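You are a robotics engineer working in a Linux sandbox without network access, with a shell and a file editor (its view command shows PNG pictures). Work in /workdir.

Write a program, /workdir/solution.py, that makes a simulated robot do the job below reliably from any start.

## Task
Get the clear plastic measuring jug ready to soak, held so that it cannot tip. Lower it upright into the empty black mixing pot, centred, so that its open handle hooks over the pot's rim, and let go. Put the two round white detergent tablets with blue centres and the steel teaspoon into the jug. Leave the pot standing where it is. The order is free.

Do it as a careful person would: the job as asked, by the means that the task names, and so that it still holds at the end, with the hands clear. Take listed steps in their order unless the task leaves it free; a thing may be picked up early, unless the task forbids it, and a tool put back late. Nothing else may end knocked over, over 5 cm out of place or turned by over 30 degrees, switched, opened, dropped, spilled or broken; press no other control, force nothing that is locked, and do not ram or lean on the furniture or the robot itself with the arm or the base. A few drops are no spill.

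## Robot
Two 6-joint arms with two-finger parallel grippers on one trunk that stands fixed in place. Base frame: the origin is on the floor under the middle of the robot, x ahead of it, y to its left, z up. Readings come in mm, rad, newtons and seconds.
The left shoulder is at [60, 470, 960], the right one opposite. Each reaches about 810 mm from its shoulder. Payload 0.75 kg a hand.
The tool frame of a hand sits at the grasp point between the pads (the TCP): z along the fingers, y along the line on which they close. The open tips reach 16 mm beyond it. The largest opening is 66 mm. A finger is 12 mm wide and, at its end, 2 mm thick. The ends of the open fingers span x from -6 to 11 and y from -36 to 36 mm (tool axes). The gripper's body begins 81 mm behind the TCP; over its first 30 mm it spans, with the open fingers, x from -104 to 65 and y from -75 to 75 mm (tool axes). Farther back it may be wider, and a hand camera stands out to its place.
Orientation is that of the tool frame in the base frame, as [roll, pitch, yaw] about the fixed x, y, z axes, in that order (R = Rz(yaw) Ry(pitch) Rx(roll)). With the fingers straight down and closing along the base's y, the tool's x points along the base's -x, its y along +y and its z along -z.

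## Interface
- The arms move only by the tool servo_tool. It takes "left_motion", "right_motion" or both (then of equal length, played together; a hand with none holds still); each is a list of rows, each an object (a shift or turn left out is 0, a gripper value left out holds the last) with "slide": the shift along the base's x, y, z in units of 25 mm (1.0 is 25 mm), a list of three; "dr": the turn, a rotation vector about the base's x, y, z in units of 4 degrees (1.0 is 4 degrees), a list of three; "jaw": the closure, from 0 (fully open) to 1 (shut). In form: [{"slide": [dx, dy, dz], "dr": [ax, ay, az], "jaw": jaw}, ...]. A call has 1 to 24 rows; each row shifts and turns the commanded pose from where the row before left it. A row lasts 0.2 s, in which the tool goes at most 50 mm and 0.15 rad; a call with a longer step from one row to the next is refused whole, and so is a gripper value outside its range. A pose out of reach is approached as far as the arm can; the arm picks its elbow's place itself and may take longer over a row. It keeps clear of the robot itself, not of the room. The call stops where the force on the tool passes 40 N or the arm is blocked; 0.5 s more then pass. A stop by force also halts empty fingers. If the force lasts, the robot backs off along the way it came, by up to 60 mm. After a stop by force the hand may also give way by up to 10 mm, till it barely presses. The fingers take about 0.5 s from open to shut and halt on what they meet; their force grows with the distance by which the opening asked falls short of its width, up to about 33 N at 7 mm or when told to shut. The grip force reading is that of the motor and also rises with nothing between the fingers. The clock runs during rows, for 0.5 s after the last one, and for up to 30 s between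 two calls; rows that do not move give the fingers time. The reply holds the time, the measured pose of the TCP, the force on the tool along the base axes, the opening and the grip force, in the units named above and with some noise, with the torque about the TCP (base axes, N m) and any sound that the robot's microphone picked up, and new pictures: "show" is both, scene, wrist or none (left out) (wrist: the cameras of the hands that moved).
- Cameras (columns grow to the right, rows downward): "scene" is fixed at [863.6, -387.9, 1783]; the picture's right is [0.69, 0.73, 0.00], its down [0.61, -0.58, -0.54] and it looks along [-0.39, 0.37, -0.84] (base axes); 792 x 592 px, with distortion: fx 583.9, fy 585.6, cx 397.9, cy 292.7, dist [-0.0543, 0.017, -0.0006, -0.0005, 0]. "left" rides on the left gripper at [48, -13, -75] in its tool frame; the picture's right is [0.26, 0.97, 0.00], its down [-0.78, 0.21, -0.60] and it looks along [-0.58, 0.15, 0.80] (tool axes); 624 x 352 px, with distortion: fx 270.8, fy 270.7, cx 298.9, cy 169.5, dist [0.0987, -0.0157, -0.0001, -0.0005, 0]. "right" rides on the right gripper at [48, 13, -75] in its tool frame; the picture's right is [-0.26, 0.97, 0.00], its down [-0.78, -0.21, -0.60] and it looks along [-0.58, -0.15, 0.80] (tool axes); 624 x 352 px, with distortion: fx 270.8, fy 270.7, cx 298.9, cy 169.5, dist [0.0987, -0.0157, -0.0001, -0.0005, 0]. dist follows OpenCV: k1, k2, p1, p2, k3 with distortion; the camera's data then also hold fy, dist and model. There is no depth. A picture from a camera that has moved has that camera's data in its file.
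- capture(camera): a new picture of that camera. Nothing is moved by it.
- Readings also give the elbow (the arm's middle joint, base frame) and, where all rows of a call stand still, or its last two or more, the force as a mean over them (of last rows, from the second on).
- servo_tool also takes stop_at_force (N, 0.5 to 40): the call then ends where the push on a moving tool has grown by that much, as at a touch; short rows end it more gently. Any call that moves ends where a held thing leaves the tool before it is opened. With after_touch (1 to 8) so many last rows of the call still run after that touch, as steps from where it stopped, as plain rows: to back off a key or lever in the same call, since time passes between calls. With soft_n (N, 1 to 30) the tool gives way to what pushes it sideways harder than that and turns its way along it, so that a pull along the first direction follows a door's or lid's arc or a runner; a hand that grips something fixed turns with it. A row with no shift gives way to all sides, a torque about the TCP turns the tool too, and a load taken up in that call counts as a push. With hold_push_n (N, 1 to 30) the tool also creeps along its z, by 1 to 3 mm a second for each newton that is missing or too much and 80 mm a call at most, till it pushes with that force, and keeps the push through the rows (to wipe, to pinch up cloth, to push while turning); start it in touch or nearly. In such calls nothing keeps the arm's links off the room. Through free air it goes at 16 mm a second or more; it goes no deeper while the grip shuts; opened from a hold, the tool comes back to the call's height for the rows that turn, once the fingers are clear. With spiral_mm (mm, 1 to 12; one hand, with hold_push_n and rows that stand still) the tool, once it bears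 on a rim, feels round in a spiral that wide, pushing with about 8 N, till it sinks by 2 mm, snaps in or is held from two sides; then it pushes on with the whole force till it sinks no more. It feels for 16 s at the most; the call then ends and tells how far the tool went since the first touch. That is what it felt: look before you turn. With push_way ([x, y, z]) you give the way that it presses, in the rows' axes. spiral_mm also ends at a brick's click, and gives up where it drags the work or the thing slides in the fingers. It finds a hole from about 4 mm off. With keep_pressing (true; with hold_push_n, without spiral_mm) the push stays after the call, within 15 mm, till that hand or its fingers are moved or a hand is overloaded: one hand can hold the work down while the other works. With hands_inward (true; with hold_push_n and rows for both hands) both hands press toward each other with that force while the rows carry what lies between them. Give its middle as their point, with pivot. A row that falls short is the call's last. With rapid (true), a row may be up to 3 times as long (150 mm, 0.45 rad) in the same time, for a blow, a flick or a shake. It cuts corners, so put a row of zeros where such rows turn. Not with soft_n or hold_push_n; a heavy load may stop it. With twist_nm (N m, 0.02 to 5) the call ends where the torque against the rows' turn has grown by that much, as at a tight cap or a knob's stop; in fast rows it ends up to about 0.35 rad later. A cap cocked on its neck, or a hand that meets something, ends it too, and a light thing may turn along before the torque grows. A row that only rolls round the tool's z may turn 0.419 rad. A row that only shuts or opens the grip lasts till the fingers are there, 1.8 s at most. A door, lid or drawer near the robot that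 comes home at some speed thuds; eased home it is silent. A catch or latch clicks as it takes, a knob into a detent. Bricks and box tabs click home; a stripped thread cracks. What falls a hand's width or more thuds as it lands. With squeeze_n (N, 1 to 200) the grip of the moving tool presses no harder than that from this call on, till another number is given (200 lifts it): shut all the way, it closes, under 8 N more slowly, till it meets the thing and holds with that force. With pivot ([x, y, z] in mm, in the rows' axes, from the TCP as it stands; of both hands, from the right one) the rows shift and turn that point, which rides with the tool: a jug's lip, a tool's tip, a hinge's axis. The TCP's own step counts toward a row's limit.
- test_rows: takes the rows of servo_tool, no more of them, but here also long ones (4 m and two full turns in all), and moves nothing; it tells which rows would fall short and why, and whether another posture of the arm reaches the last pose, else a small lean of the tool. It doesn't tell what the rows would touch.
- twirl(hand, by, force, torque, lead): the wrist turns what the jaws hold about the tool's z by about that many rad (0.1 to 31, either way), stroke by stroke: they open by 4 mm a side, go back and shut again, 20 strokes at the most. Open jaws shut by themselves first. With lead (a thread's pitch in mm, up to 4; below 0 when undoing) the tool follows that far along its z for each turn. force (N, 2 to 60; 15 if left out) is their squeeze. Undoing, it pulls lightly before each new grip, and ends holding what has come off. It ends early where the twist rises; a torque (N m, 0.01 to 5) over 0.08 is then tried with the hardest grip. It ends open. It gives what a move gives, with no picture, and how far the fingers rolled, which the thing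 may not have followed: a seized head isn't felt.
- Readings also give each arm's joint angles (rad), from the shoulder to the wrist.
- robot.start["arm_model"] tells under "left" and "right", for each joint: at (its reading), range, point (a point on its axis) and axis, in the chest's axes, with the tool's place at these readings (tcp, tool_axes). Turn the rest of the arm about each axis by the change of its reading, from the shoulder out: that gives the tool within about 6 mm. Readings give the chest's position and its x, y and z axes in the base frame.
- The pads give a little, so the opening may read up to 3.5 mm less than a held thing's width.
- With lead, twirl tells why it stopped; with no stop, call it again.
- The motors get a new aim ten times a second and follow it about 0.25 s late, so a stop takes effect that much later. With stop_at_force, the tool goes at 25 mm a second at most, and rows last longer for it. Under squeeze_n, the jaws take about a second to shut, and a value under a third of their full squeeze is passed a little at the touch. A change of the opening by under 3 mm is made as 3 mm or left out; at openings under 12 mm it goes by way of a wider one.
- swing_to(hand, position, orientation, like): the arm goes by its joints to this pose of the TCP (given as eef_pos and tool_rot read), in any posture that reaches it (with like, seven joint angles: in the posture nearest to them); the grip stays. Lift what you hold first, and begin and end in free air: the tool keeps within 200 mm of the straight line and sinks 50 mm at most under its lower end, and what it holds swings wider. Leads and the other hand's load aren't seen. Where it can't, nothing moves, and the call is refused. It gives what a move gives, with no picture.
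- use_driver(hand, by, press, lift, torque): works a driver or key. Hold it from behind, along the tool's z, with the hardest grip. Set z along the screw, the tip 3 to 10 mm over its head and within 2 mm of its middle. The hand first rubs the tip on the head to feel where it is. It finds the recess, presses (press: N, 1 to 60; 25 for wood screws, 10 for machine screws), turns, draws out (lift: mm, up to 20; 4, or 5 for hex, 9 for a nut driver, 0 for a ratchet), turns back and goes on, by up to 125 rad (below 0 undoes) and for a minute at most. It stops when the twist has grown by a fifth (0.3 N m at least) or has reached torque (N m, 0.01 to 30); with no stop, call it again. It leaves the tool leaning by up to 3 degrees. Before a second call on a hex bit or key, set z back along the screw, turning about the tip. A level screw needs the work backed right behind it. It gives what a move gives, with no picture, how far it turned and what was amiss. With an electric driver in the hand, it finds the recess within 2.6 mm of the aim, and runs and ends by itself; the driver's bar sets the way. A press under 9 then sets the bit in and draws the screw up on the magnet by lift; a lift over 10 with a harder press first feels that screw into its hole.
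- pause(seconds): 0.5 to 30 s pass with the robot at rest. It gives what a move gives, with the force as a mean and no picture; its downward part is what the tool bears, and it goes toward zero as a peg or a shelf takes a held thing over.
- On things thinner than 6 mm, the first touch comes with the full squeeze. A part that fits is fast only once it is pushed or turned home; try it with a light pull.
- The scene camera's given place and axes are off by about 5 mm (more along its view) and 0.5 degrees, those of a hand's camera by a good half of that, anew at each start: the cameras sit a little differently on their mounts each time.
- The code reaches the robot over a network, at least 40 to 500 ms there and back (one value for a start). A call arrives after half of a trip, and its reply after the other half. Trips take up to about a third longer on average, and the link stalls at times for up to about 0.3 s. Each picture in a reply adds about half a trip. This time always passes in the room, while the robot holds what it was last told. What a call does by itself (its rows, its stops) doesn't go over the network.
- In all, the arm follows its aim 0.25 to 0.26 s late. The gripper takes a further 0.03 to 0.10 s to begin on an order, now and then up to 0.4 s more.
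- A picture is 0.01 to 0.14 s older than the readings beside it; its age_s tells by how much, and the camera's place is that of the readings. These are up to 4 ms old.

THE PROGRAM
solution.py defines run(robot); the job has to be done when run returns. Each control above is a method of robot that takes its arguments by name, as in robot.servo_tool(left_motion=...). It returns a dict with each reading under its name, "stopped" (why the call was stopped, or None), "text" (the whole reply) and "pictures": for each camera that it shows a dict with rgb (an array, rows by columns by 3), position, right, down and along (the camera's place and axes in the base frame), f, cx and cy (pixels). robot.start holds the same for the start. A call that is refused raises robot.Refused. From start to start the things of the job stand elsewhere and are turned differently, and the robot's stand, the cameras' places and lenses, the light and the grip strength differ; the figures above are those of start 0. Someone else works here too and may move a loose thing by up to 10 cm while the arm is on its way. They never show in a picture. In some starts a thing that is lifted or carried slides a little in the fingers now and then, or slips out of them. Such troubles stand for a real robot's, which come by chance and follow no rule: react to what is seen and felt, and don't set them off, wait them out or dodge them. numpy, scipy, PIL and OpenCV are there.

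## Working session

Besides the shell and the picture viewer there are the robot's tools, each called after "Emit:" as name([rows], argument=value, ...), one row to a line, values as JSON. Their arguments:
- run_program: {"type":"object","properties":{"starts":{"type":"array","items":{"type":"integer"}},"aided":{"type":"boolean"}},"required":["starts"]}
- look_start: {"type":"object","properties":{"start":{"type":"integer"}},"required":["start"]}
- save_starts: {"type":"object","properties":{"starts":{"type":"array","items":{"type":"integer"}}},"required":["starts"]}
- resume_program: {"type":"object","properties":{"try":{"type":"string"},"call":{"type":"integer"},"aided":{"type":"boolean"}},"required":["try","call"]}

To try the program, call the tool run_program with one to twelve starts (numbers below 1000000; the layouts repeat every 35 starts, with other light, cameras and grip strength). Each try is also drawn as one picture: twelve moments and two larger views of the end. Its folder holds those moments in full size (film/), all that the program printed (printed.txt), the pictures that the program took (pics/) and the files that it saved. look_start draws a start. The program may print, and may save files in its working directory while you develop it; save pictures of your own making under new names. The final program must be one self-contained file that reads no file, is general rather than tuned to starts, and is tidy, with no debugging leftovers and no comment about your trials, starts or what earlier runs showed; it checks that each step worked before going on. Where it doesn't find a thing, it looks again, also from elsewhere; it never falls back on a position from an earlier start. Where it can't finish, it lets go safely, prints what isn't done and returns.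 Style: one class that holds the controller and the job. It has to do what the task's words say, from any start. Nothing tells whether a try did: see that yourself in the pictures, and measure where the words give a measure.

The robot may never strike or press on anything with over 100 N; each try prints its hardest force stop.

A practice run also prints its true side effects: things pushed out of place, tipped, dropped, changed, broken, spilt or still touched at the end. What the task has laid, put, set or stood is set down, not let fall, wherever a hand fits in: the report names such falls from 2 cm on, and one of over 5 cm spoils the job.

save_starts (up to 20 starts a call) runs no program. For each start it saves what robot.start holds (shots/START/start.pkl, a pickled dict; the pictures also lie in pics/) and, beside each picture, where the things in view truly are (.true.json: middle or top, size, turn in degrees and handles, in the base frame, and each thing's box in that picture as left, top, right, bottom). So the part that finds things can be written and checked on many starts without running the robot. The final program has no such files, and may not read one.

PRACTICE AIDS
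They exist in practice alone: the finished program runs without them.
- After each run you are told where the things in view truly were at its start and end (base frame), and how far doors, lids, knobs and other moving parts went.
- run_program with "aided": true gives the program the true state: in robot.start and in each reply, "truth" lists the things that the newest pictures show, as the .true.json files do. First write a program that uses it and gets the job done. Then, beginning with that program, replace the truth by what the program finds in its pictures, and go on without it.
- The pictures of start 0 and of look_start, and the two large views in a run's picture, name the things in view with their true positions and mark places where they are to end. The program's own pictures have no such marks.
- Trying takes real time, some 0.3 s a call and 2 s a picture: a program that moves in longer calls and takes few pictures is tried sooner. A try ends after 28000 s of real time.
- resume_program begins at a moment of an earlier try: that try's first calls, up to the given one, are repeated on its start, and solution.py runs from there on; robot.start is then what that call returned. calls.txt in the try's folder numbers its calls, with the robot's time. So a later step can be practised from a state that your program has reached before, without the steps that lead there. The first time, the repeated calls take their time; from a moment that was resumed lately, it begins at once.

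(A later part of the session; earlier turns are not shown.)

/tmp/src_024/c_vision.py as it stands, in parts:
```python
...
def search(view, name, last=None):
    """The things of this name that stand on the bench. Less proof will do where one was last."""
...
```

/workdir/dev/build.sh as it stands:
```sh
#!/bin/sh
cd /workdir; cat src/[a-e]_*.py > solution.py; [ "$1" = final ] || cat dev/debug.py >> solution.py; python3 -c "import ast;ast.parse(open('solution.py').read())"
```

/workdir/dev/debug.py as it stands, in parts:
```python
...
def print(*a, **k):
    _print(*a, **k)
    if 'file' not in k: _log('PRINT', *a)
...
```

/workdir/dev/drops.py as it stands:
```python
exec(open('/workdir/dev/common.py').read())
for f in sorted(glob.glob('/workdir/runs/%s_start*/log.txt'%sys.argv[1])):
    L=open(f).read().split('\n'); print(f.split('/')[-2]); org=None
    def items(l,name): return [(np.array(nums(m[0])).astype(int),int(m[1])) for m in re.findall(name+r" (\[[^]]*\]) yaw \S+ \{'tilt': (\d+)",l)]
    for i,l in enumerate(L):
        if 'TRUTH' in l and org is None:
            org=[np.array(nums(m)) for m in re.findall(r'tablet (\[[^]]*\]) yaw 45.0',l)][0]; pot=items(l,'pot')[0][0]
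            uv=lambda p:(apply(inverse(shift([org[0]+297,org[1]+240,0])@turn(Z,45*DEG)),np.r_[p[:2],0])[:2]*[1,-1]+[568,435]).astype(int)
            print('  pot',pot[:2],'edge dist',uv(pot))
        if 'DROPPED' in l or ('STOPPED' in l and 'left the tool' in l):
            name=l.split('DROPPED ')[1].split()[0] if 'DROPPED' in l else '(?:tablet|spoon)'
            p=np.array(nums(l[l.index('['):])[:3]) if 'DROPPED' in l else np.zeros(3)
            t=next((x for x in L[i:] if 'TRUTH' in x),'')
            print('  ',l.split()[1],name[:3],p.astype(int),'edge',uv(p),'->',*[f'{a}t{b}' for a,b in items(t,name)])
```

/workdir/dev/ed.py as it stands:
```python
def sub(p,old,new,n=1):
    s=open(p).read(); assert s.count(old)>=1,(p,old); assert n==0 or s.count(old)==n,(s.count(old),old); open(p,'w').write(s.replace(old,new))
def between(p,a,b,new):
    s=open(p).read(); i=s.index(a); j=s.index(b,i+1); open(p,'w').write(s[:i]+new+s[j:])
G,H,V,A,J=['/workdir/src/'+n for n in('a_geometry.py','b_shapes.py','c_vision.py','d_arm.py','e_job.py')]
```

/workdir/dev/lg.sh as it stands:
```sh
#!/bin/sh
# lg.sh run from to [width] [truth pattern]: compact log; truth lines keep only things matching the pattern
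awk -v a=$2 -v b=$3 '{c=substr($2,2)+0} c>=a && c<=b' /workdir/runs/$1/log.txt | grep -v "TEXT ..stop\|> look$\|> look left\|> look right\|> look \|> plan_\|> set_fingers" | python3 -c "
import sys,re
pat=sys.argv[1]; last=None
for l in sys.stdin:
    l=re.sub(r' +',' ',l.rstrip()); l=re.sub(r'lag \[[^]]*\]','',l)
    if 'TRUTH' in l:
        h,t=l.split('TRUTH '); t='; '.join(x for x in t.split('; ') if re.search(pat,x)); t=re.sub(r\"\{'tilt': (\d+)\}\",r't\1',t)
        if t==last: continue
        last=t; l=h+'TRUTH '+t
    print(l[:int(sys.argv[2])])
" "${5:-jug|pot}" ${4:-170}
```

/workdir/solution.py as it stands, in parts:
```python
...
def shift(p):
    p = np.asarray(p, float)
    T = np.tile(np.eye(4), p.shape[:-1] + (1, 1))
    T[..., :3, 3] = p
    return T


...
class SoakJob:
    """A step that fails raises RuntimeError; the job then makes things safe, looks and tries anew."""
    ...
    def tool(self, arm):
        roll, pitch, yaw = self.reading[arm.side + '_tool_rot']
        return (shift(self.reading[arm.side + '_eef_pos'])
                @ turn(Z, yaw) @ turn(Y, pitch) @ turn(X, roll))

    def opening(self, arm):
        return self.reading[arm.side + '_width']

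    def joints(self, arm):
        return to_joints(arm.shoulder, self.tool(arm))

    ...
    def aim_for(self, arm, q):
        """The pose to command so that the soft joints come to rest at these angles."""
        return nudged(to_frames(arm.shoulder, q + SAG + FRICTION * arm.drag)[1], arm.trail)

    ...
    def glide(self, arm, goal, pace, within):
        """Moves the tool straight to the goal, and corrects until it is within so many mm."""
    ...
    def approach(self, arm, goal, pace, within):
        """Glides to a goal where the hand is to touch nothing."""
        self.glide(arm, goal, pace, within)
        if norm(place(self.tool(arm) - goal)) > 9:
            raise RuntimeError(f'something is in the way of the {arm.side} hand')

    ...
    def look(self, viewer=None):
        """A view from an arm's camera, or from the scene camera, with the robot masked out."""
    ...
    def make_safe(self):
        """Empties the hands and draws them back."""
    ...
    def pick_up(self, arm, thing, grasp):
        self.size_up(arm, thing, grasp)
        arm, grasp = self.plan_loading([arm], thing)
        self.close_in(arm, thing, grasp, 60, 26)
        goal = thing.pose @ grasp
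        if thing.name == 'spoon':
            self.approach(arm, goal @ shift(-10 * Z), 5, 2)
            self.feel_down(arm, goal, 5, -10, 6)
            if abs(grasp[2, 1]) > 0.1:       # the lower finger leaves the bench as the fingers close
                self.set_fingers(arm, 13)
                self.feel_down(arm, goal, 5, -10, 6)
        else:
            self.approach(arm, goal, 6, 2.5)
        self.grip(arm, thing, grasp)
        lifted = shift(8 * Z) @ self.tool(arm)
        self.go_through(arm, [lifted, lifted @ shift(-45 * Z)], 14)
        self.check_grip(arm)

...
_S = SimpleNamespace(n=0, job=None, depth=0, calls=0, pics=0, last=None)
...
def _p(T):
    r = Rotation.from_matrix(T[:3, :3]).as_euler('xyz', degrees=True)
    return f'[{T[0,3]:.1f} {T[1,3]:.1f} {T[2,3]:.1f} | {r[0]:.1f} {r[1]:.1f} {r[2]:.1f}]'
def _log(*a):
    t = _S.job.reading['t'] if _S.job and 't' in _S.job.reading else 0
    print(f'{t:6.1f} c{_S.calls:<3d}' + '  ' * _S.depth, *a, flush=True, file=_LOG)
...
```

```bash
cd /workdir; sh dev/lg.sh 024_start90 0 26 190; echo; sh dev/lg.sh 024_start93 14 30 190; python3 dev/drops.py 024
```

```text
 0.0 c0 track o52 d000 q=0.85 [300.8 468.3 1190.1 | -179.9 -0.4 -179.9] moved [ 0.1 -2.1 1.8] [-0.1 -0. 0.2]
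 0.0 c0 track o52 d000 q=0.80 [262.3 -121.2 1191.6 | -179.5 -0.3 -180.0] moved [-2.8 -1.8 0.4] [-0. -0. 0.1]
 0.0 c0 > survey {}
 0.0 c0 > travel right [300.0 -470.1 1160.0 | 180.0 0.0 180.0]
 4.3 c1 at [-2.2 -3.1 10.8] [ 0.9 -1.2 0. ]  F [10.3 1.5 11.3] w 65.9
 4.3 c2 TRUTH jug [610. 141. 932.] yaw -132.0 t0; pot [394. -6. 927.] yaw -63.0 t0
 4.3 c2 pot [396.0 -11.0 861.2 | 0.0 0.0 0.0]
 4.3 c2 jug [622.2 147.5 861.8 | 0.0 0.0 -131.9]
 4.3 c2 tablet [644.8 -99.3 859.8 | 0.0 0.0 0.0]
 4.3 c2 tablet [484.7 -117.4 859.7 | 0.0 0.0 0.0]
 4.3 c2 spoon [586.2 -181.6 859.8 | 0.0 0.0 -179.2]
 4.3 c2 seat False
 4.3 c2 > seat_jug
 4.3 c2 > size_up left jug [41.7 -39.9 141.7 | -174.9 -41.9 44.6]
 4.3 c2 > go_and_look left 300 [564.6 143.2 1003.5 | -174.9 -41.9 -87.3]
 7.6 c3 width 65.9 grip 0.1
 7.6 c3 > travel left [547.7 181.6 1113.4 | -151.0 -40.1 -102.9]
 11.7 c4 at [-0.1 0.6 -3.2] [1.1 0.8 0. ]  F [-18.4 8.2 -8. ] w 65.9
 11.7 c5 track jug d005 q=0.78 [613.7 157.9 851.1 | -2.0 1.0 -130.3] moved [ -8.5 10.3 -10.6] [2. 0.9 1.6]
 11.7 c5 > close_in left jug [41.7 -39.9 141.7 | -174.9 -41.9 44.6] 75 30
 11.7 c5 > travel left [549.1 194.1 1050.9 | -175.9 -39.8 -85.1]
 14.3 c6 at [-1.1 -0.2 -1.3] [ 0.2 0.3 -0.1]  F [-22.9 5.9 -8.5] w 65.9
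 14.3 c7 track jug d007 q=0.77 [614.5 160.0 849.5 | -2.5 1.3 -130.5] moved [ 0.8 2.1 -1.7] [ 0.6 0.1 -0.1]
 14.3 c7 > glide left [555.9 166.4 1015.0 | -176.0 -39.2 -85.1] 12 2.5
 17.0 c8 at [-0. 1.2 0.2] [0.4 0.1 0. ]  F [-18.8 8.6 -3.9] w 65.9
 17.0 c9 track jug d009 q=0.80 [614.0 157.8 850.9 | -2.6 1.1 -130.5] moved [-0.5 -2.2 1.5] [-0.1 0.2 -0. ]
 19.1 c10 width 40.0 grip 0.1
 19.1 c10 > glide left [559.6 145.7 993.4 | -176.2 -39.3 -85.0] 6 2
 21.4 c11 at [-0.4 -0.4 -1.4] [-0.1 -0.1 0.1]  F [-18.3 8.2 -2.8] w 40.0
 21.4 c11 > grip left jug [42.3 -39.9 140.3 | -174.8 -42.0 44.7]
 22.9 c12 width 4.1 grip 33.2
 22.9 c13 STOPPED stopped in row 24 (left hand): the held thing left the tool; the commanded pose is now the measured one
 29.0 c13 PRINT Trouble: stopped in row 24 (left hand): the held thing left the tool; the commanded pose is now the measured one
 29.0 c13 > make_safe
 29.0 c13 > let_go left
 30.7 c14 width 15.1 grip 0.0
 30.7 c14 > rise left 70
 33.2 c15 > travel left [300.2 469.9 1160.0 | 180.0 0.0 180.0]
 37.5 c16 at [-2.1 1.4 7.3] [-1.1 -1.5 0.7]  F [12.8 -1.2 8.7] w 15.1
 37.5 c16 > survey {}
 37.5 c17 TRUTH jug [656. 176. 908.] yaw -27.0 t86; pot [392. -8. 927.] yaw -64.0 t0
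 37.5 c17 track o106 d017 q=0.40 [390.7 -2.4 881.3 | -0.5 -1.2 22.9] moved [-6.5 9.4 -6.3] [ 0.1 -1.3 -1.1]
 37.5 c17 track o106 d017 q=0.34 [412.3 -19.4 884.9 | -8.6 -6.0 20.0] moved [15.1 -7.5 -5.6] [-5.8 -8.8 -4.4]
 37.5 c17 track o106 d017 q=0.37 [394.2 -0.7 905.4 | 1.3 -2.2 80.7] moved [ -0.2 8.9 -10.1] [2.4 0.9 2.7]
 37.5 c17 track o106 d017 q=0.33 [400.8 -8.8 942.8 | -3.2 0.3 84.7] moved [ 6.9 0.7 -2.8] [-0.6 -3.2 0.8]
 37.5 c17 > go_and_look left 400 [300.2 469.9 1160.0 | 180.0 0.0 180.0]
 41.7 c18 width 65.9 grip 0.1
 41.7 c18 > travel left [421.6 260.9 1112.7 | -166.1 7.9 147.5]
 44.5 c19 at [-0.2 -0.2 -3.4] [-0.3 0.2 0.4]  F [-15.2 7.4 -9.4] w 65.9
 44.5 c20 track o106 d020 q=0.26 [394.6 -10.9 891.5 | -0.2 -0.0 118.4] moved [ 3.1 -0.9 4. ] [ 0.1 -0.2 -1.6]
 44.5 c20 track o106 d020 q=0.25 [388.2 -10.6 890.6 | 2.1 -1.1 117.9] moved [-3.3 -0.5 0.1] [-0.1 2.4 -2.1]
 44.5 c20 track o106 d020 q=0.17 [385.7 -17.2 908.4 | 4.2 2.3 125.7] moved [-5.4 -7. -7.1] [-4.4 2. -0.4]
 44.5 c20 track o106 d020 q=0.04 [385.5 -7.9 945.3 | 1.2 -1.4 122.8] moved [-6. 2.1 -0.2] [0.6 1.7 2.9]
 44.5 c20 > travel left [300.2 469.9 1160.0 | 180.0 0.0 180.0]
 49.5 c21 at [-0.7 0.3 6.1] [-0.2 -0.7 -0.1]  F [11.8 -1.4 9.1] w 65.9
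 49.5 c21 > go_and_look right 400 [300.0 -470.1 1160.0 | 180.0 0.0 180.0]
 50.6 c22 width 65.9 grip 0.2
 50.6 c22 > travel right [421.2 -264.5 1110.6 | 166.1 7.9 -147.5]
 53.3 c23 at [ 1.5 -1.3 -4. ] [ 0.1 1.6 -0.3]  F [-14.3 -6.7 -8.9] w 65.9
 53.3 c24 track o106 d024 q=0.29 [398.1 -17.5 886.1 | 0.6 -0.0 -84.4] moved [ 4.2 -0. -1.5] [ 0.1 -0.6 -0.4]
 53.3 c24 track o106 d024 q=0.28 [402.4 -17.1 890.8 | 3.1 -0.3 -85.7] moved [8.5 0.4 0.3] [-0. -3.2 -1.7]
 53.3 c24 track o106 d024 q=0.22 [398.5 -14.4 912.2 | 1.3 2.5 -119.8] moved [ 6.9 2.6 -3.3] [ 1.5 -2.4 0.2]
 53.3 c24 track o106 d024 q=0.12 [394.1 -18.4 946.6 | 1.3 -0.4 -108.5] moved [ 1.8 -1.1 1.1] [-0.8 -1.1 -0.5]
 53.3 c24 > travel right [300.0 -470.1 1160.0 | 180.0 0.0 180.0]
 58.2 c25 at [-1.7 -0.5 2.8] [ 0. -1. 0.1]  F [10.3 1.9 8.6] w 65.9
 58.2 c25 > go_and_look left 400 [300.2 469.9 1160.0 | 180.0 0.0 180.0]
 59.4 c26 width 65.9 grip 0.3
 59.4 c26 > travel left [344.5 185.1 1126.2 | -156.0 0.0 144.9]

 24.9 c14 width 15.0 grip 0.0
 24.9 c14 > rise left 70
 27.1 c15 > travel left [300.0 470.0 1160.1 | 180.0 0.0 180.0]
 31.3 c16 at [-1.8 0.7 7.3] [-1.2 -0.8 0.4]  F [11.2 -1.5 7.6] w 15.0
 31.3 c16 > survey {}
 31.3 c17 TRUTH jug [527. 143. 932.] yaw -76.0 t0; pot [440. -45. 927.] yaw -111.0 t0
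 31.3 c17 track o106 d017 q=0.21 [423.2 -44.6 891.2 | 0.6 -0.2 89.9] moved [-11.4 1.6 -0.3] [ 0.2 0.6 -0.1]
 31.3 c17 track o106 d017 q=0.22 [411.7 -40.1 892.9 | 6.6 -2.3 90.7] moved [-22.9 6.1 -1.6] [2.2 6.6 0.8]
 31.3 c17 track o106 d017 q=0.22 [442.1 -49.0 927.9 | -0.8 3.7 -56.9] moved [5.1 4.4 8.4] [ 2.6 2.7 -2.9]
 31.3 c17 track o106 d017 q=0.30 [440.2 -83.1 958.8 | -16.0 1.1 -8.5] moved [ 1.6 -32.5 9.3] [-15.7 3.1 -2.3]
 31.3 c17 pot [434.6 -50.2 864.5 | 0.0 0.0 -0.0]
 31.3 c17 jug [520.0 151.8 863.5 | 0.0 0.0 -76.9]
 31.3 c17 tablet [579.8 -222.3 860.4 | 0.0 0.0 0.0]
 31.3 c17 tablet [639.7 -101.7 860.0 | 0.0 0.0 0.0]
 31.3 c17 spoon [650.2 -255.2 859.7 | 0.0 0.0 51.2]
 31.3 c17 seat False
 31.3 c17 > seat_jug
 31.3 c17 > size_up left jug [-19.5 -53.1 138.1 | -173.0 -56.8 -29.8]
 31.3 c17 > go_and_look left 300 [463.8 158.8 1001.6 | -173.0 -56.8 -106.7]
 35.4 c18 width 66.0 grip 0.0
 35.4 c18 > travel left [488.0 197.1 1108.6 | -151.0 -40.1 -122.2]
 39.0 c19 at [ 1.8 0.1 -2. ] [0.7 0. 0.2]  F [-14.9 5. -5.2] w 66.0
 39.0 c20 track jug d020 q=0.75 [526.7 169.9 848.9 | 2.6 3.1 -76.6] moved [ 6.7 18. -14.6] [ 3.6 -1.8 0.3]
 39.0 c20 > close_in left jug [4.1 -56.5 138.9 | -173.6 -53.8 -5.2] 75 30
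 39.0 c20 > travel left [449.9 199.5 1031.6 | -169.9 -50.4 -84.7]
 41.9 c21 at [ 0.8 0.1 -1.8] [ 0.3 0.4 -0.2]  F [16. -3.5 0.5] w 66.0
 41.9 c22 track jug d022 q=0.72 [520.2 163.4 851.1 | 2.6 3.6 -78.0] moved [-6.4 -6.5 2.2] [ 0.5 0.1 -1.5]
 41.9 c22 > glide left [454.6 160.2 1005.7 | -170.0 -49.9 -86.2] 12 2.5
 44.2 c23 at [-0. 0. 0.7] [-0.1 0.2 0.2]  F [-10.8 6.8 -0.2] w 66.0
 44.2 c24 track jug d024 q=0.74 [519.5 159.4 852.9 | 2.5 3.2 -77.9] moved [-0.8 -4. 1.8] [-0.4 0. 0.1]
 45.9 c25 width 40.0 grip 0.0
 45.9 c25 > glide left [460.7 134.7 988.7 | -170.1 -50.3 -86.0] 6 2
 48.1 c26 at [-1. 0.3 0.1] [0.2 0.2 0. ]  F [-11.6 7.2 0.6] w 40.0
 48.1 c26 > grip left jug [3.6 -57.5 139.0 | -173.9 -53.6 -5.0]
 49.3 c27 width 7.1 grip 25.0
 55.7 c29 > post_watcher right pot
 56.8 c30 width 66.0 grip 0.0
 56.8 c30 > travel right [429.2 -231.1 1150.8 | -171.8 13.8 -70.5]
024_start88
  pot [403 -85] edge dist [123 120]
   c80 tab [ 558 -294  935] edge [ 84 378] -> [ 643 -233  868]t0 [ 586 -340  868]t0
   c100 tab [ 508 -222 1038] edge [100 292] -> [ 643 -233  868]t0 [ 532 -222  868]t0
   c120 tab [ 509 -209 1033] edge [110 283] -> [ 643 -233  868]t0 [ 520 -189  868]t0
   c204 spo [ 670 -297  934] edge [161 459] -> [ 691 -302  867]t13
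   c238 spo [ 507 -183 1137] edge [127 264] -> [ 438 -231  867]t18
024_start89
  pot [426 -36] edge dist [ 74 201]
   c78 tab [ 529 -114 1060] edge [ 91 330] -> [643 -92 868]t0 [ 525 -125  868]t0
   c98 tab [ 456 -101 1124] edge [ 49 269] -> [643 -92 868]t0 [ 956 -203  880]t90
   c129 tab [ 510  -76 1125] edge [105 290] -> [ 519 -108  868]t0 [ 956 -203  880]t90
   c185 spo [ 486 -166 1140] edge [ 25 336] -> [ 460 -199    7]t18
024_start90
  pot [394  -6] edge dist [ 73 157]
   c13 (?: [0 0 0] edge [-201 -125] -> [643 -92 868]t0 [ 484 -110  868]t0 [ 586 -172  867]t0
024_start91
  pot [382  16] edge dist [ 80 133]
   c69 tab [ 436  -80 1101] edge [ 50 240] -> [643 -92 868]t0 [447 -51 868]t0
   c89 tab [ 572  -81 1049] edge [145 337] -> [567 -72 880]t90 [447 -51 868]t0
   c120 spo [ 497  -71 1077] edge [100 277] -> [537 -87 868]t176
   c141 tab [ 525 -129  965] edge [ 78 337] ->
   c223 spo [ 460  -58 1091] edge [ 82 241] -> [ 392 -101    8]t176
024_start92
  pot [458 -64] edge dist [127 193]
   c78 tab [ 566 -157 1022] edge [138 336] -> [ 643 -163  868]t0 [ 564 -150  880]t90
   c102 tab [ 607 -170 1021] edge [157 374] -> [ 584 -188  868]t0 [ 559 -138  880]t90
   c122 tab [ 572 -198  978] edge [113 370] -> [ 564 -203  868]t0 [ 555 -125  880]t90
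   c181 spo [ 616 -204 1008] edge [140 405] -> [ 602 -177  865]t150
   c346 spo [ 480 -103 1146] edge [115 238] -> [459 -61 936]t100
024_start93
  pot [440 -45] edge dist [ 77 217]
   c13 (?: [0 0 0] edge [-201 -125] -> [643 -92 868]t0 [ 585 -211  868]t0 [ 655 -240  867]t0
   c83 tab [ 520 -157 1067] edge [ 55 354] -> [643 -92 868]t0 [ 558 -155  868]t0
   c104 tab [ 511 -170 1079] edge [ 40 356] -> [643 -92 868]t0 [ 528 -171  868]t0
   c124 tab [ 476 -156 1091] edge [ 24 322] -> [643 -92 868]t0 [ 2374 -3136    20]t90
   c177 spo [ 623 -256  921] edge [ 58 496] -> [ 638 -265  867]t5
   c209 spo [ 567 -245  915] edge [ 26 450] -> [ 568 -240  866]t13
   c238 (?: [0 0 0] edge [-201 -125] -> [ 736 -407    8]t176
024_start94
  pot [409 -30] edge dist [ 66 185]
   c82 tab [ 468 -158 1069] edge [ 17 318] -> [643 -92 868]t0 [ 491 -165  868]t180
   c103 tab [ 453 -161 1074] edge [  4 309] -> [643 -92 868]t0 [ 459 -145  880]t90
   c129 tab [ 589  -97 1042] edge [146 360] ->
   c187 spo [ 518 -187 1077] edge [ 32 374] -> [ 521 -198  868]t176
024_start95
  pot [370  30] edge dist [ 81 115]
   c73 tab [ 455 -102 1057] edge [ 48 269] -> [643 -92 868]t0 [486 -88 868]t0
   c95 tab [ 470  -88 1031] edge [ 68 270] -> [643 -92 868]t0 [480 -97 868]t0
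   c124 tab [ 410  -44 1113] edge [ 56 196] -> [643 -92 868]t0 [ 1269 -1171    20]t90
   c173 spo [ 527 -143  945] edge [ 70 349] -> [ 544 -126  867]t18
   c239 spo [ 407  -29 1141] edge [ 65 184] -> [ 556 -169  868]t176
024_start96
  pot [388 -39] edge dist [ 95 126]
   c82 tab [ 487 -209 1032] edge [ 45 317] -> [ 643 -163  868]t0 [ 500 -216  880]t90
   c115 tab [ 584 -149 1036] edge [156 344] -> [ 582 -155  873]t19 [ 500 -216  880]t90
   c158 spo [ 500 -178 1113] edge [ 76 304] -> [ 477 -152  865]t150
   c179 tab [ 396 -142 1201] edge [ 28 205] -> [  368 -1578    20]t90 [ 627 -439    8]t180
   c238 spo [ 443 -149 1176] edge [ 56 243] -> [ 167 -847    7]t0
024_start97
  pot [377 -86] edge dist [ 54 152]
   c81 tab [ 468 -155 1100] edge [ 70 266] -> [ 643 -163  868]t0 [ 495 -164  868]t0
   c101 tab [ 431 -148 1105] edge [ 48 234] -> [ 643 -163  868]t0 [ 608 -212    8]t0
   c121 tab [ 452 -100 1107] edge [ 98 215] -> [ 472 -113  868]t0 [ 608 -212    8]t0
   c146 spo [ 444 -141 1116] edge [ 63 238] -> [ 580 -169  867]t13
   c181 spo [ 507 -167 1076] edge [ 89 302] -> [ 505 -158  867]t18
024_start98
  pot [422 -13] edge dist [ 87 182]
   c80 tab [ 463 -133 1092] edge [ 32 297] -> [643 -92 868]t0 [ 472 -128  868]t0
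   c128 spo [ 471 -144 1092] edge [ 29 310] -> [ 533 -141    8]t176
   c196 tab [ 399 -107 1192] edge [  5 233] -> [686 -22 868]t0 [ 848 -214  868]t0
024_start99
  pot [361  16] edge dist [ 65 118]
   c67 tab [ 572  -88 1010] edge [140 342] -> [ 574 -107  868]t0 [ 423 -112  868]t0
   c87 tab [ 540 -107  966] edge [104 332] -> [ 552 -115  868]t0 [ 423 -112  868]t0
   c118 tab [554 -66 971] edge [144 314] -> [543 -75 868]t0 [ 423 -112  868]t0
   c172 spo [ 551 -154  969] edge [ 79 374] -> [ 557 -111  867]t18
   c204 (?: [0 0 0] edge [-201 -125] -> [ 428 -127  868]t0 [ 557 -111  867]t18
   c261 spo [ 438  -97 1159] edge [ 39 254] -> [445 -54 867]t13
```

View /workdir/runs/024_start90/film.png

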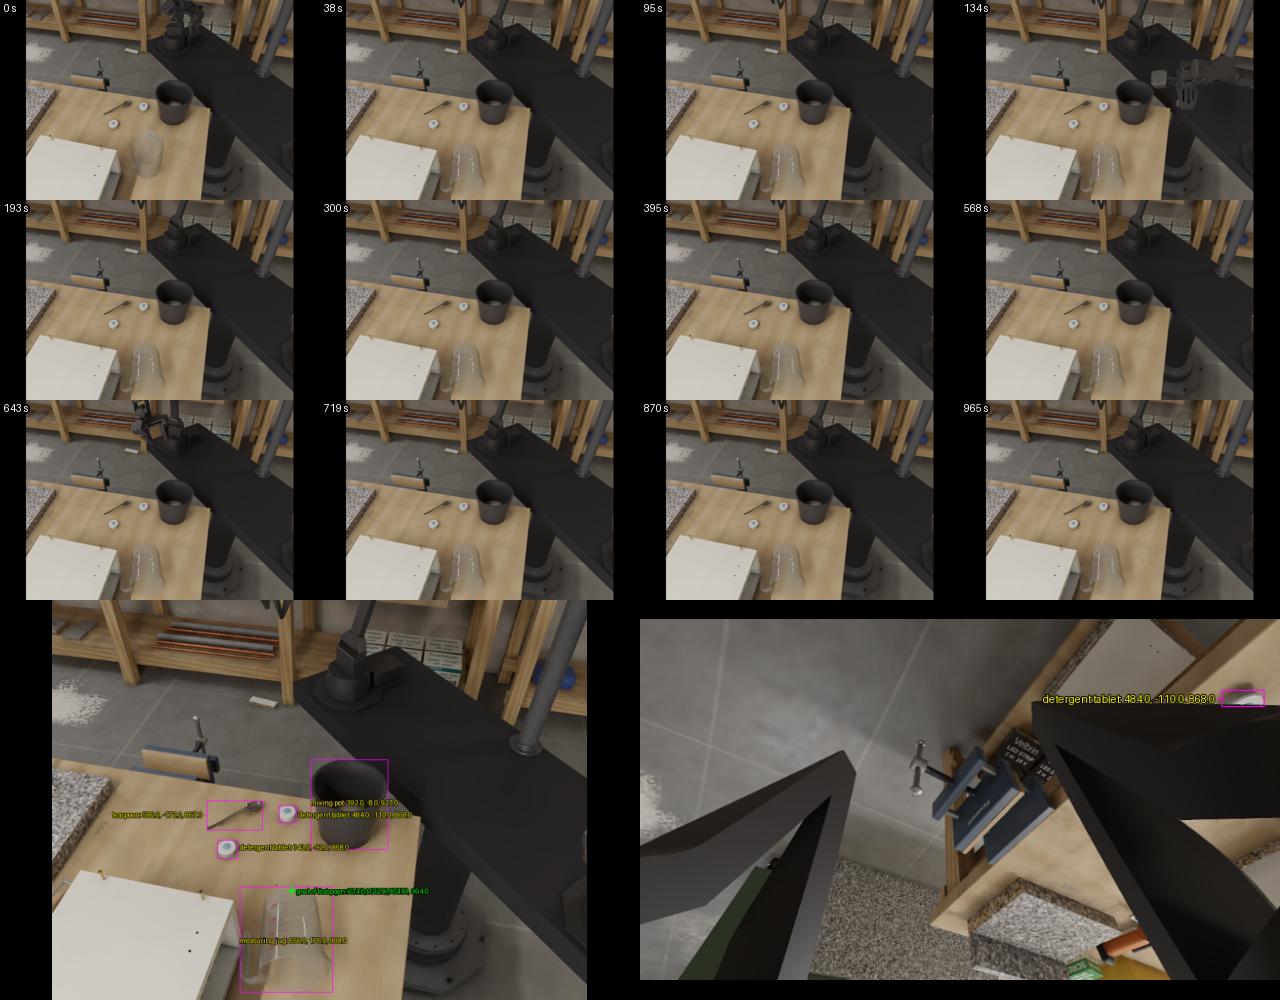

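```bash
cd /workdir && cat > dev/slips.py <<'EOF'
exec(open('/workdir/dev/common.py').read())
n=0
for f in sorted(glob.glob('/workdir/runs/0*_start*/log.txt')):
    L=open(f).read().split('\n')
    if f.split('/')[-2][:3]<'019' or f.split('/')[-2][:3]=='022': continue
    n+=1
    for i,l in enumerate(L):
        if 'STOPPED' in l and 'left the tool' in l:
            g=next(x for x in L[i::-1] if '> grip' in x); name=g.split()[5]
            tg=float(g.split()[0]); t1=float(L[i+1].split()[0]); prev=next(x for x in L[i::-1] if re.search('> (travel|glide|rise|grip|feel|post)',x))
            before=next(x for x in L[i::-1] if 'TRUTH' in x and name in x); after=next((x for x in L[i:] if 'TRUTH' in x),'')
            it=lambda s:[(m[0],m[1]) for m in re.findall(name+r" (\[[^]]*\]) yaw \S+ \{'tilt': (\d+)",s)]
            print(f.split('/')[-2],name,f'{t1-tg:.0f}s after grip',l.split('row ')[1][:2],prev.split()[3],'|',it(before),'->',it(after))
print(n,'runs')
EOF
python3 dev/slips.py; sed -n 1,30p runs/024_start90/calls.txt | cut -c1-200 | sed -n 12,16p
```

```text
019_start41 tablet 4s after grip 5  rise | [('[643. -92. 868.]', '0'), ('[ 546. -137.  868.]', '0')] -> [('[643. -92. 868.]', '0'), ('[ 545. -134.  868.]', '0')]
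019_start44 tablet 8s after grip 5  travel | [('[643. -92. 868.]', '0'), ('[540. -76. 894.]', '1')] -> [('[643. -92. 868.]', '0'), ('[540. -86. 868.]', '0')]
019_start45 spoon 7s after grip 7  travel | [('[ 697. -219.  893.]', '73')] -> [('[ 738. -266.  867.]', '13')]
021_start71 tablet 5s after grip 5  rise | [('[ 643. -233.  868.]', '0'), ('[360. -38. 895.]', '2')] -> [('[ 640. -241.  868.]', '0')]
021_start71 tablet 12s after grip 11 travel | [('[ 639. -242.  903.]', '2')] -> [('[ 498. -136.  868.]', '0')]
021_start73 spoon 8s after grip 6  travel | [('[ 719. -242.  891.]', '71')] -> [('[ 690. -219.  867.]', '13')]
024_start90 jug 8s after grip 24 grip | [('[610. 141. 932.]', '0')] -> [('[656. 176. 908.]', '86')]
024_start93 jug 4s after grip 6  grip | [('[539. 141. 932.]', '0')] -> [('[527. 143. 932.]', '0')]
024_start93 spoon 3s after grip 8  travel | [('[ 563. -259.  902.]', '12')] -> [('[ 736. -407.    8.]', '176')]
024_start99 tablet 5s after grip 6  grip | [('[ 423. -112.  868.]', '0')] -> [('[ 428. -127.  868.]', '0')]
56 runs
12 22.9 s servo_tool
13 29.0 s servo_tool
14 30.7 s servo_tool
15 33.2 s servo_tool
16 37.5 s servo_tool
```

```bash
cd /workdir && sh dev/lg.sh 024_start94 187 200 170 | grep -v 'travel\| at ' | head -30; echo; grep -n 'in the way' runs/024_start95/log.txt | cut -c1-60; sh dev/lg.sh 024_start95 173 215 170 spoon | head -70
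```

```text
 296.1 c187 TEXT ['heard: thud, thud']
 300.1 c187 DROPPED spoon [518.6 -187.8 1077.7 | 154.0 -13.1 151.8]
 300.1 c187 PRINT Trouble: dropped on purpose
 300.1 c187 > make_safe
 300.1 c187 > put_back right
 300.1 c187 > rise right 20.0
 304.8 c189 > glide right [608.8 -215.3 886.4 | 159.6 -33.3 123.7] 8 4
 306.6 c190 > feel_down right [608.8 -215.3 872.4 | 159.6 -33.3 123.7] 10 -2 4
 313.5 c199 > let_go right
 314.7 c200 width 30.4 grip 0.1
 314.7 c200 > rise right 70

758: 592.2 c292 PRINT Trouble: something is in the way of th
886: 695.8 c343 PRINT Trouble: something is in the way of th
1014: 799.1 c394 PRINT Trouble: something is in the way of t
1142: 906.9 c449 PRINT Trouble: something is in the way of t
 359.9 c173 DROPPED spoon [527.7 -143.3 945.8 | 150.6 14.9 145.1]
 359.9 c173 PRINT Trouble: dropped on purpose
 359.9 c173 > make_safe
 359.9 c173 > let_go right
 361.4 c174 width 33.6 grip 0.1
 361.4 c174 > rise right 70
 363.9 c175 > travel right [300.0 -469.8 1160.0 | 180.0 0.0 180.0]
 367.8 c176 at [-2.5 -1.9 14.6] [ 2. -2.9 1.9]  F [11.4 0.3 8.4] w 33.6
 367.8 c176 > survey {}
 367.8 c177 TRUTH teaspoon [ 544. -126. 867.] yaw -32.0 t18
 367.8 c177 track o106 d177 q=0.64 [381.0 31.9 882.1 | 2.4 0.0 -96.0] moved [ 1.1 1.4 -1.8] [ 0.3 -0.4 0.1]
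 367.8 c177 pot [377.3 36.5 853.8 | 0.0 0.0 -0.0]
 367.8 c177 jug [379.9 30.6 883.8 | 2.0 -0.3 -96.2]
 367.8 c177 seat [2.6 -6.0 30.0 | 2.0 -0.3 -96.2]
 367.8 c177 > survey {'tablet': 1, 'spoon': 1}
 367.8 c178 track o106 d178 q=0.64 [380.9 32.0 882.1 | 2.4 0.0 -96.0] moved [ 1. 1.5 -1.8] [ 0.3 -0.4 0.2]
 367.8 c178 > go_and_look left 400 [300.0 470.2 1160.0 | 180.0 0.0 180.0]
 374.1 c179 width 66.0 grip 0.2
 374.1 c179 > travel left [418.6 262.9 1117.0 | -166.1 7.9 147.5]
 377.0 c180 at [ 1.9 2. -2.3] [-0.5 1.4 -0.1]  F [-14.2 6.8 -8.6] w 66.0
 377.0 c181 > travel left [300.0 470.2 1160.0 | 180.0 0.0 180.0]
 381.0 c182 at [-2.1 -1.7 5.2] [-0.2 -1.2 -0.3]  F [10.2 -1.8 8.7] w 66.0
 381.0 c182 > go_and_look right 400 [300.0 -469.8 1160.0 | 180.0 0.0 180.0]
 382.9 c183 width 65.8 grip 0.1
 382.9 c183 > travel right [424.1 -259.5 1107.6 | 166.1 7.9 -147.5]
 385.7 c184 at [-0.7 1.2 1.3] [ 1.1 -1.2 -0.2]  F [-14.6 -6.9 -8.2] w 65.8
 385.7 c185 > travel right [300.0 -469.8 1160.0 | 180.0 0.0 180.0]
 389.9 c186 at [ 0.5 -0.4 4.8] [-0.4 0.1 0.8]  F [11.9 1.3 8.4] w 65.8
 389.9 c186 > go_and_look left 400 [300.0 470.2 1160.0 | 180.0 0.0 180.0]
 391.4 c187 width 66.0 grip 0.1
 391.4 c187 > travel left [342.6 187.5 1130.9 | -156.0 0.0 144.9]
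 394.5 c188 at [ 2.6 -0. -3.8] [0.3 1.1 0.4]  F [-13.3 9.8 -8.7] w 66.0
 394.5 c189 > travel left [300.0 470.2 1160.0 | 180.0 0.0 180.0]
 398.9 c190 at [-2.8 -0.6 3.7] [-0.3 -0.9 -0.4]  F [10. 0.5 8. ] w 66.0
 398.9 c190 > go_and_look right 400 [300.0 -469.8 1160.0 | 180.0 0.0 180.0]
 400.2 c191 width 65.8 grip 0.0
 400.2 c191 > travel right [345.9 -183.2 1120.8 | 156.0 0.0 -144.9]
 403.3 c192 at [ 3.2 -0.2 -3.2] [ 0.9 -0.5 -0.8]  F [-13.2 -9.4 -8.7] w 65.8
 403.3 c193 > travel right [300.0 -469.8 1160.0 | 180.0 0.0 180.0]
 407.8 c194 at [-3.6 -0.7 3.5] [-0.8 0.3 0.6]  F [11. 0.3 7.5] w 65.8
 407.8 c194 > go_and_look left 400 [300.0 470.2 1160.0 | 180.0 0.0 180.0]
 409.1 c195 width 66.0 grip 0.1
 409.1 c195 > travel left [482.8 295.0 1098.0 | -171.8 13.8 159.0]
 412.1 c196 at [ 3.1 0. -4.8] [ 0. 1. -0.1]  F [-14.6 5.6 -7.2] w 66.0
 412.1 c197 > travel left [300.0 470.2 1160.0 | 180.0 0.0 180.0]
 416.4 c198 at [-0.9 0.9 4.4] [ 0. -0.9 -0. ]  F [10.8 -1.3 8.7] w 66.0
 416.4 c198 > go_and_look right 400 [300.0 -469.8 1160.0 | 180.0 0.0 180.0]
 417.7 c199 width 65.8 grip 0.0
 417.7 c199 > travel right [490.1 -293.4 1089.3 | 171.8 13.8 -159.0]
 420.6 c200 at [-0.3 0.3 -4. ] [ 0.1 0.2 -0.6]  F [-15.6 -6.2 -7.5] w 65.8
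 420.6 c201 > travel right [300.0 -469.8 1160.0 | 180.0 0.0 180.0]
 424.9 c202 at [-0.5 1.1 3.1] [-0.3 0.1 0.5]  F [12.8 1.5 8.3] w 65.8
 424.9 c202 > go_and_look left 400 [300.0 470.2 1160.0 | 180.0 0.0 180.0]
 426.2 c203 width 66.0 grip 0.2
 426.2 c203 > travel left [356.3 385.2 1130.4 | -173.1 4.0 165.6]
 428.3 c204 at [ 2.2 -0.8 -3. ] [-0.3 0.7 0.3]  F [-10.3 3.2 -7.1] w 66.0
 428.3 c205 > travel left [300.0 470.2 1160.0 | 180.0 0.0 180.0]
 431.9 c206 at [-2. -0.7 4. ] [ 0.1 -0.8 -0. ]  F [11.1 -0.5 7.2] w 66.0
 431.9 c206 > go_and_look right 400 [300.0 -469.8 1160.0 | 180.0 0.0 180.0]
 433.2 c207 width 65.8 grip 0.1
 433.2 c207 > travel right [362.2 -385.1 1120.7 | 173.1 4.0 -165.6]
 435.3 c208 at [ 1. 0.4 -2.7] [ 0.2 -0.3 0. ]  F [-0.8 -1.1 5.5] w 65.8
 435.3 c209 > travel right [300.0 -469.8 1160.0 | 180.0 0.0 180.0]
 438.8 c210 at [-0.4 -1.2 0.5] [-0.3 0.8 0.3]  F [ 2.9 1.3 -7.8] w 65.8
 438.8 c210 pot [377.3 36.5 853.8 | 0.0 0.0 0.0]
 438.8 c210 jug [379.9 30.5 883.8 | 2.0 -0.3 -96.2]
 438.8 c210 spoon [542.3 -136.7 858.7 | 0.0 0.0 -32.0]
 438.8 c210 seat [2.6 -6.0 30.0 | 2.0 -0.3 -96.2]
 438.8 c210 > look_into_jug right
 438.8 c210 > go_and_look right 200 [299.6 -471.0 1160.5 | -179.7 -0.8 -179.7]
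```

```bash
cd /workdir && sh dev/lg.sh 024_start95 266 293 170 spoon | grep -v 'travel\|width' | tail -32; sh dev/lg.sh 024_start94 200 215 170 spoon | grep 'TRUTH\|look'; ls runs/024_start94/pics | tail -24 | tr '\n' ' '; cat dev/crop.py; cat dev/common.py
```

```text
 546.9 c267 TRUTH teaspoon [ 556. -169. 868.] yaw 144.0 t176
 551.1 c268 at [ 0.7 -0.5 3.6] [-0.1 -1. -0.1]  F [12.1 1.6 7.8] w 65.5
 551.1 c268 > go_and_look left 400 [300.0 470.2 1160.0 | 180.0 0.0 180.0]
 554.5 c270 at [ 3.1 1. -1.5] [-0. 0.4 0.1]  F [-9.9 2.7 -8. ] w 66.0
 557.7 c272 at [-1.3 -2.3 0.8] [ 0.1 -0.1 -0.3]  F [ 7.2 -1.7 2.3] w 66.0
 557.7 c272 > go_and_look right 400 [300.0 -469.8 1160.0 | 180.0 0.0 180.0]
 561.0 c274 at [-0.2 -0.1 -1.7] [ 0.4 0.6 -0. ]  F [-8.7 -3.2 -3.9] w 65.5
 564.4 c276 at [-1.6 -0.5 2.7] [-0.3 -0.7 0.1]  F [10.2 0.1 5.9] w 65.5
 564.4 c276 pot [377.2 36.3 853.5 | 0.0 0.0 0.0]
 564.4 c276 jug [379.8 30.4 883.6 | 2.0 -0.3 -96.2]
 564.4 c276 spoon [553.7 -179.3 859.2 | 0.0 0.0 152.3]
 564.4 c276 seat [2.6 -6.0 30.0 | 2.0 -0.3 -96.2]
 564.4 c276 > look_into_jug right
 564.4 c276 > go_and_look right 200 [298.4 -470.3 1162.7 | -179.7 0.7 -179.9]
 570.4 c278 at [ 1.4 1.8 -5.3] [-2.7 1.2 -0.8]  F [-11.9 -16. -8.5] w 65.5
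 570.4 c279 track o146 d279 q=0.78 [377.1 30.4 853.9 | -0.2 -1.7 0.0] moved [-0.1 -5.9 0.3] [-0.2 -1.7 -0. ]
 570.4 c279 > pick_up right spoon [7.2 0.3 17.7 | 176.1 39.9 -2.5]
 570.4 c279 > size_up right spoon [7.2 0.3 17.7 | 176.1 39.9 -2.5]
 570.4 c279 > go_and_look right 220 [543.1 -181.8 877.2 | 176.1 39.9 149.8]
 575.8 c281 at [-0.4 -0.8 3.2] [-0.8 0.8 -0.1]  F [3.6 4. 5.9] w 65.5
 575.8 c282 track spoon d282 q=0.69 [557.5 -172.2 850.1 | 1.2 0.1 145.3] moved [ 7.9 12.6 -9.4] [-1.1 0.5 -7. ]
 575.8 c282 > close_in right spoon [6.5 -0.0 17.7 | 180.0 35.0 -0.0] 60 26
 580.6 c283 at [-1.1 -0.3 -5. ] [ 1. -1.1 0.7]  F [-15.6 -17.6 -1.4] w 65.5
 580.6 c284 track spoon d284 q=0.73 [564.6 -173.7 848.4 | 1.8 -0.3 144.5] moved [ 7. -1.5 -1.7] [-0.2 0.7 -0.8]
 580.6 c284 > glide right [548.0 -160.4 887.5 | -177.8 34.6 145.7] 12 2.5
 584.7 c286 at [ 0.3 0.7 -1. ] [ 0. -0. 0.1]  F [-16.8 -16.9 0.6] w 65.5
 584.7 c287 track spoon d287 q=0.68 [565.1 -176.9 848.1 | 2.0 -0.4 141.2] moved [ 0.6 -3.2 -0.3] [-0.1 0.1 -3.3]
 587.0 c288 > glide right [556.3 -168.6 874.1 | -177.6 34.6 142.6] 5 2
 592.2 c292 at [-1.9 6.4 7. ] [ 0.5 -0.9 0.5]  F [-5.2 -2. 7. ] w 25.2
 592.2 c292 PRINT Trouble: something is in the way of the right hand
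 592.2 c292 > make_safe
 592.2 c292 > rise right 70
 320.6 c203 TRUTH teaspoon [ 521. -198. 868.] yaw 113.0 t176
 320.6 c204 > go_and_look left 400 [300.2 470.0 1159.9 | 180.0 0.0 180.0]
 331.8 c208 > go_and_look right 400 [300.0 -470.0 1159.9 | 180.0 0.0 180.0]
 339.1 c212 > go_and_look left 400 [300.2 470.0 1159.9 | 180.0 0.0 180.0]
191_right.json 191_right.png 213_right.json 213_right.png 231_scene.json 231_scene.png 232_scene.json 232_scene.png 235_left.json 235_left.png 239_right.json 239_right.png 244_left.json 244_left.png 248_right.json 248_right.png 252_left.json 252_left.png 257_right.json 257_right.png 261_left.json 261_left.png 265_right.json 265_right.png """crop.py out ncol size files...: crops round the green overlay"""
import sys,cv2,numpy as np
out=[]; n=int(sys.argv[2]); S=int(sys.argv[3])
for f in sys.argv[4:]:
    im=cv2.imread(f); g=(im[...,1]>200)&(im[...,0]<70)&(im[...,2]<70); y,x=np.nonzero(g)
    h=int(max(np.ptp(x),np.ptp(y))/2)+25; x,y=(x.min()+x.max())//2,(y.min()+y.max())//2
    p=np.pad(im,((800,800),(800,800),(0,0))); c=cv2.resize(p[y+800-h:y+800+h,x+800-h:x+800+h],(S,S),interpolation=cv2.INTER_CUBIC)
    cv2.putText(c,f.split('/')[-2][-7:]+' '+f.split('/')[-1][:4],(4,14),0,.5,(0,255,255)); out.append(c)
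while len(out)%n: out.append(0*out[0])
cv2.imwrite(sys.argv[1],np.vstack([np.hstack(out[i:i+n]) for i in range(0,len(out),n)]))
import sys,re,glob,pickle,time,json
exec(''.join(open(f).read() for f in sorted(glob.glob('/workdir/src/[a-e]_*.py'))))
np.set_printoptions(precision=1,suppress=True,linewidth=200)
def nums(s): return [float(x) for x in re.findall(r'-?\d+\.?\d*',s)]
def P(s):
    v=nums(s); T=shift(v[:3]); T[:3,:3]=Rotation.from_euler('xyz',v[3:6],degrees=True).as_matrix(); return T
def S(T):
    r = Rotation.from_matrix(T[:3, :3]).as_euler('xyz', degrees=True)
    return f'[{T[0,3]:.1f} {T[1,3]:.1f} {T[2,3]:.1f} | {r[0]:.1f} {r[1]:.1f} {r[2]:.1f}]'
def revive(d):
    v=make_view(dict(rgb=d['rgb'],right=d['axes'][:,0],down=d['axes'][:,1],along=d['axes'][:,2],position=d['eye'],f=d['focal'][0],fy=d['focal'][1],cx=d['centre'][0],cy=d['centre'][1]))
    v.radial=d['radial']; v.free=d['free'].copy(); v.rgb=d['rgb']; return find_edges(v)
def load(run,no,name='*'):
    f=sorted(glob.glob(f'/workdir/runs/{run}/t{int(no):03d}_*_{name}.pkl'))[0]
    views,name,outline,prior,spread,T,q=pickle.load(open(f,'rb')); return revive(views[0]),outline,prior,spread,T,q
def draw(v,items,path,k=2):
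    im = (255 * (v.rgb[..., ::-1] / 255.) ** 0.7).astype(np.uint8); im[v.free == 0] //= 2
    im = cv2.resize(im, None, fx=k, fy=k, interpolation=cv2.INTER_CUBIC)
    for outline,T,col in items:
        p, _, _, w = trace(v, outline, T)
        for a, b in project(v, p[w > 0]):
            if abs(a) < 4000 and abs(b) < 4000: cv2.circle(im, (int((a + .5) * k * 16 - 8), int((b + .5) * k * 16 - 8)), 22, col, -1, cv2.LINE_AA, 4)
    cv2.imwrite(path,im)
```

```bash
cd /workdir && python3 - <<'EOF'
import sys; sys.path.insert(0,'dev')
from ed import *
sub(J,"self.approach(arm, goal @ shift(-10 * Z), 5, 2)","self.glide(arm, goal @ shift(-10 * Z), 5, 2)")
EOF
cat > dev/dropjug.py <<'EOF'

# ======== DEV ONLY: lets the jug fall on purpose, to practise the recovery
_rng = np.random.default_rng()
_STOP_AFTER = True
_send0 = SoakJob.send
_S.jugdrops = 1
def _send(self, arm, rows, **k):
    if arm.held and arm.held.name == 'jug' and len(rows) > 12 and _S.jugdrops:
        _S.jugdrops -= 1
        n = int(_rng.integers(10, len(rows) - 3))
        rows = [dict(r) for r in rows[:n + 1]]; rows[n]['jaw'] = 1 - (self.opening(arm) + 14) / 66
        _send0(self, arm, rows + [{}, {}], **k)
        _log('DROPPED', arm.held.name, _p(self.tool(arm)), 'jug at', _p(self.tool(arm) @ arm.grip))
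        arm.drag = np.zeros(6); arm.aim = self.aim_for(arm, self.joints(arm))
        if _STOP_AFTER:
            self.make_safe(); self.look(); raise SystemExit
        return 'dropped on purpose'
    return _send0(self, arm, rows, **k)
SoakJob.send = _send
_run0 = run
def run(robot):
    try: _run0(robot)
    except SystemExit: pass
EOF
sh dev/build.sh && cat dev/dropjug.py >> solution.py
```

```text
(no output)
```

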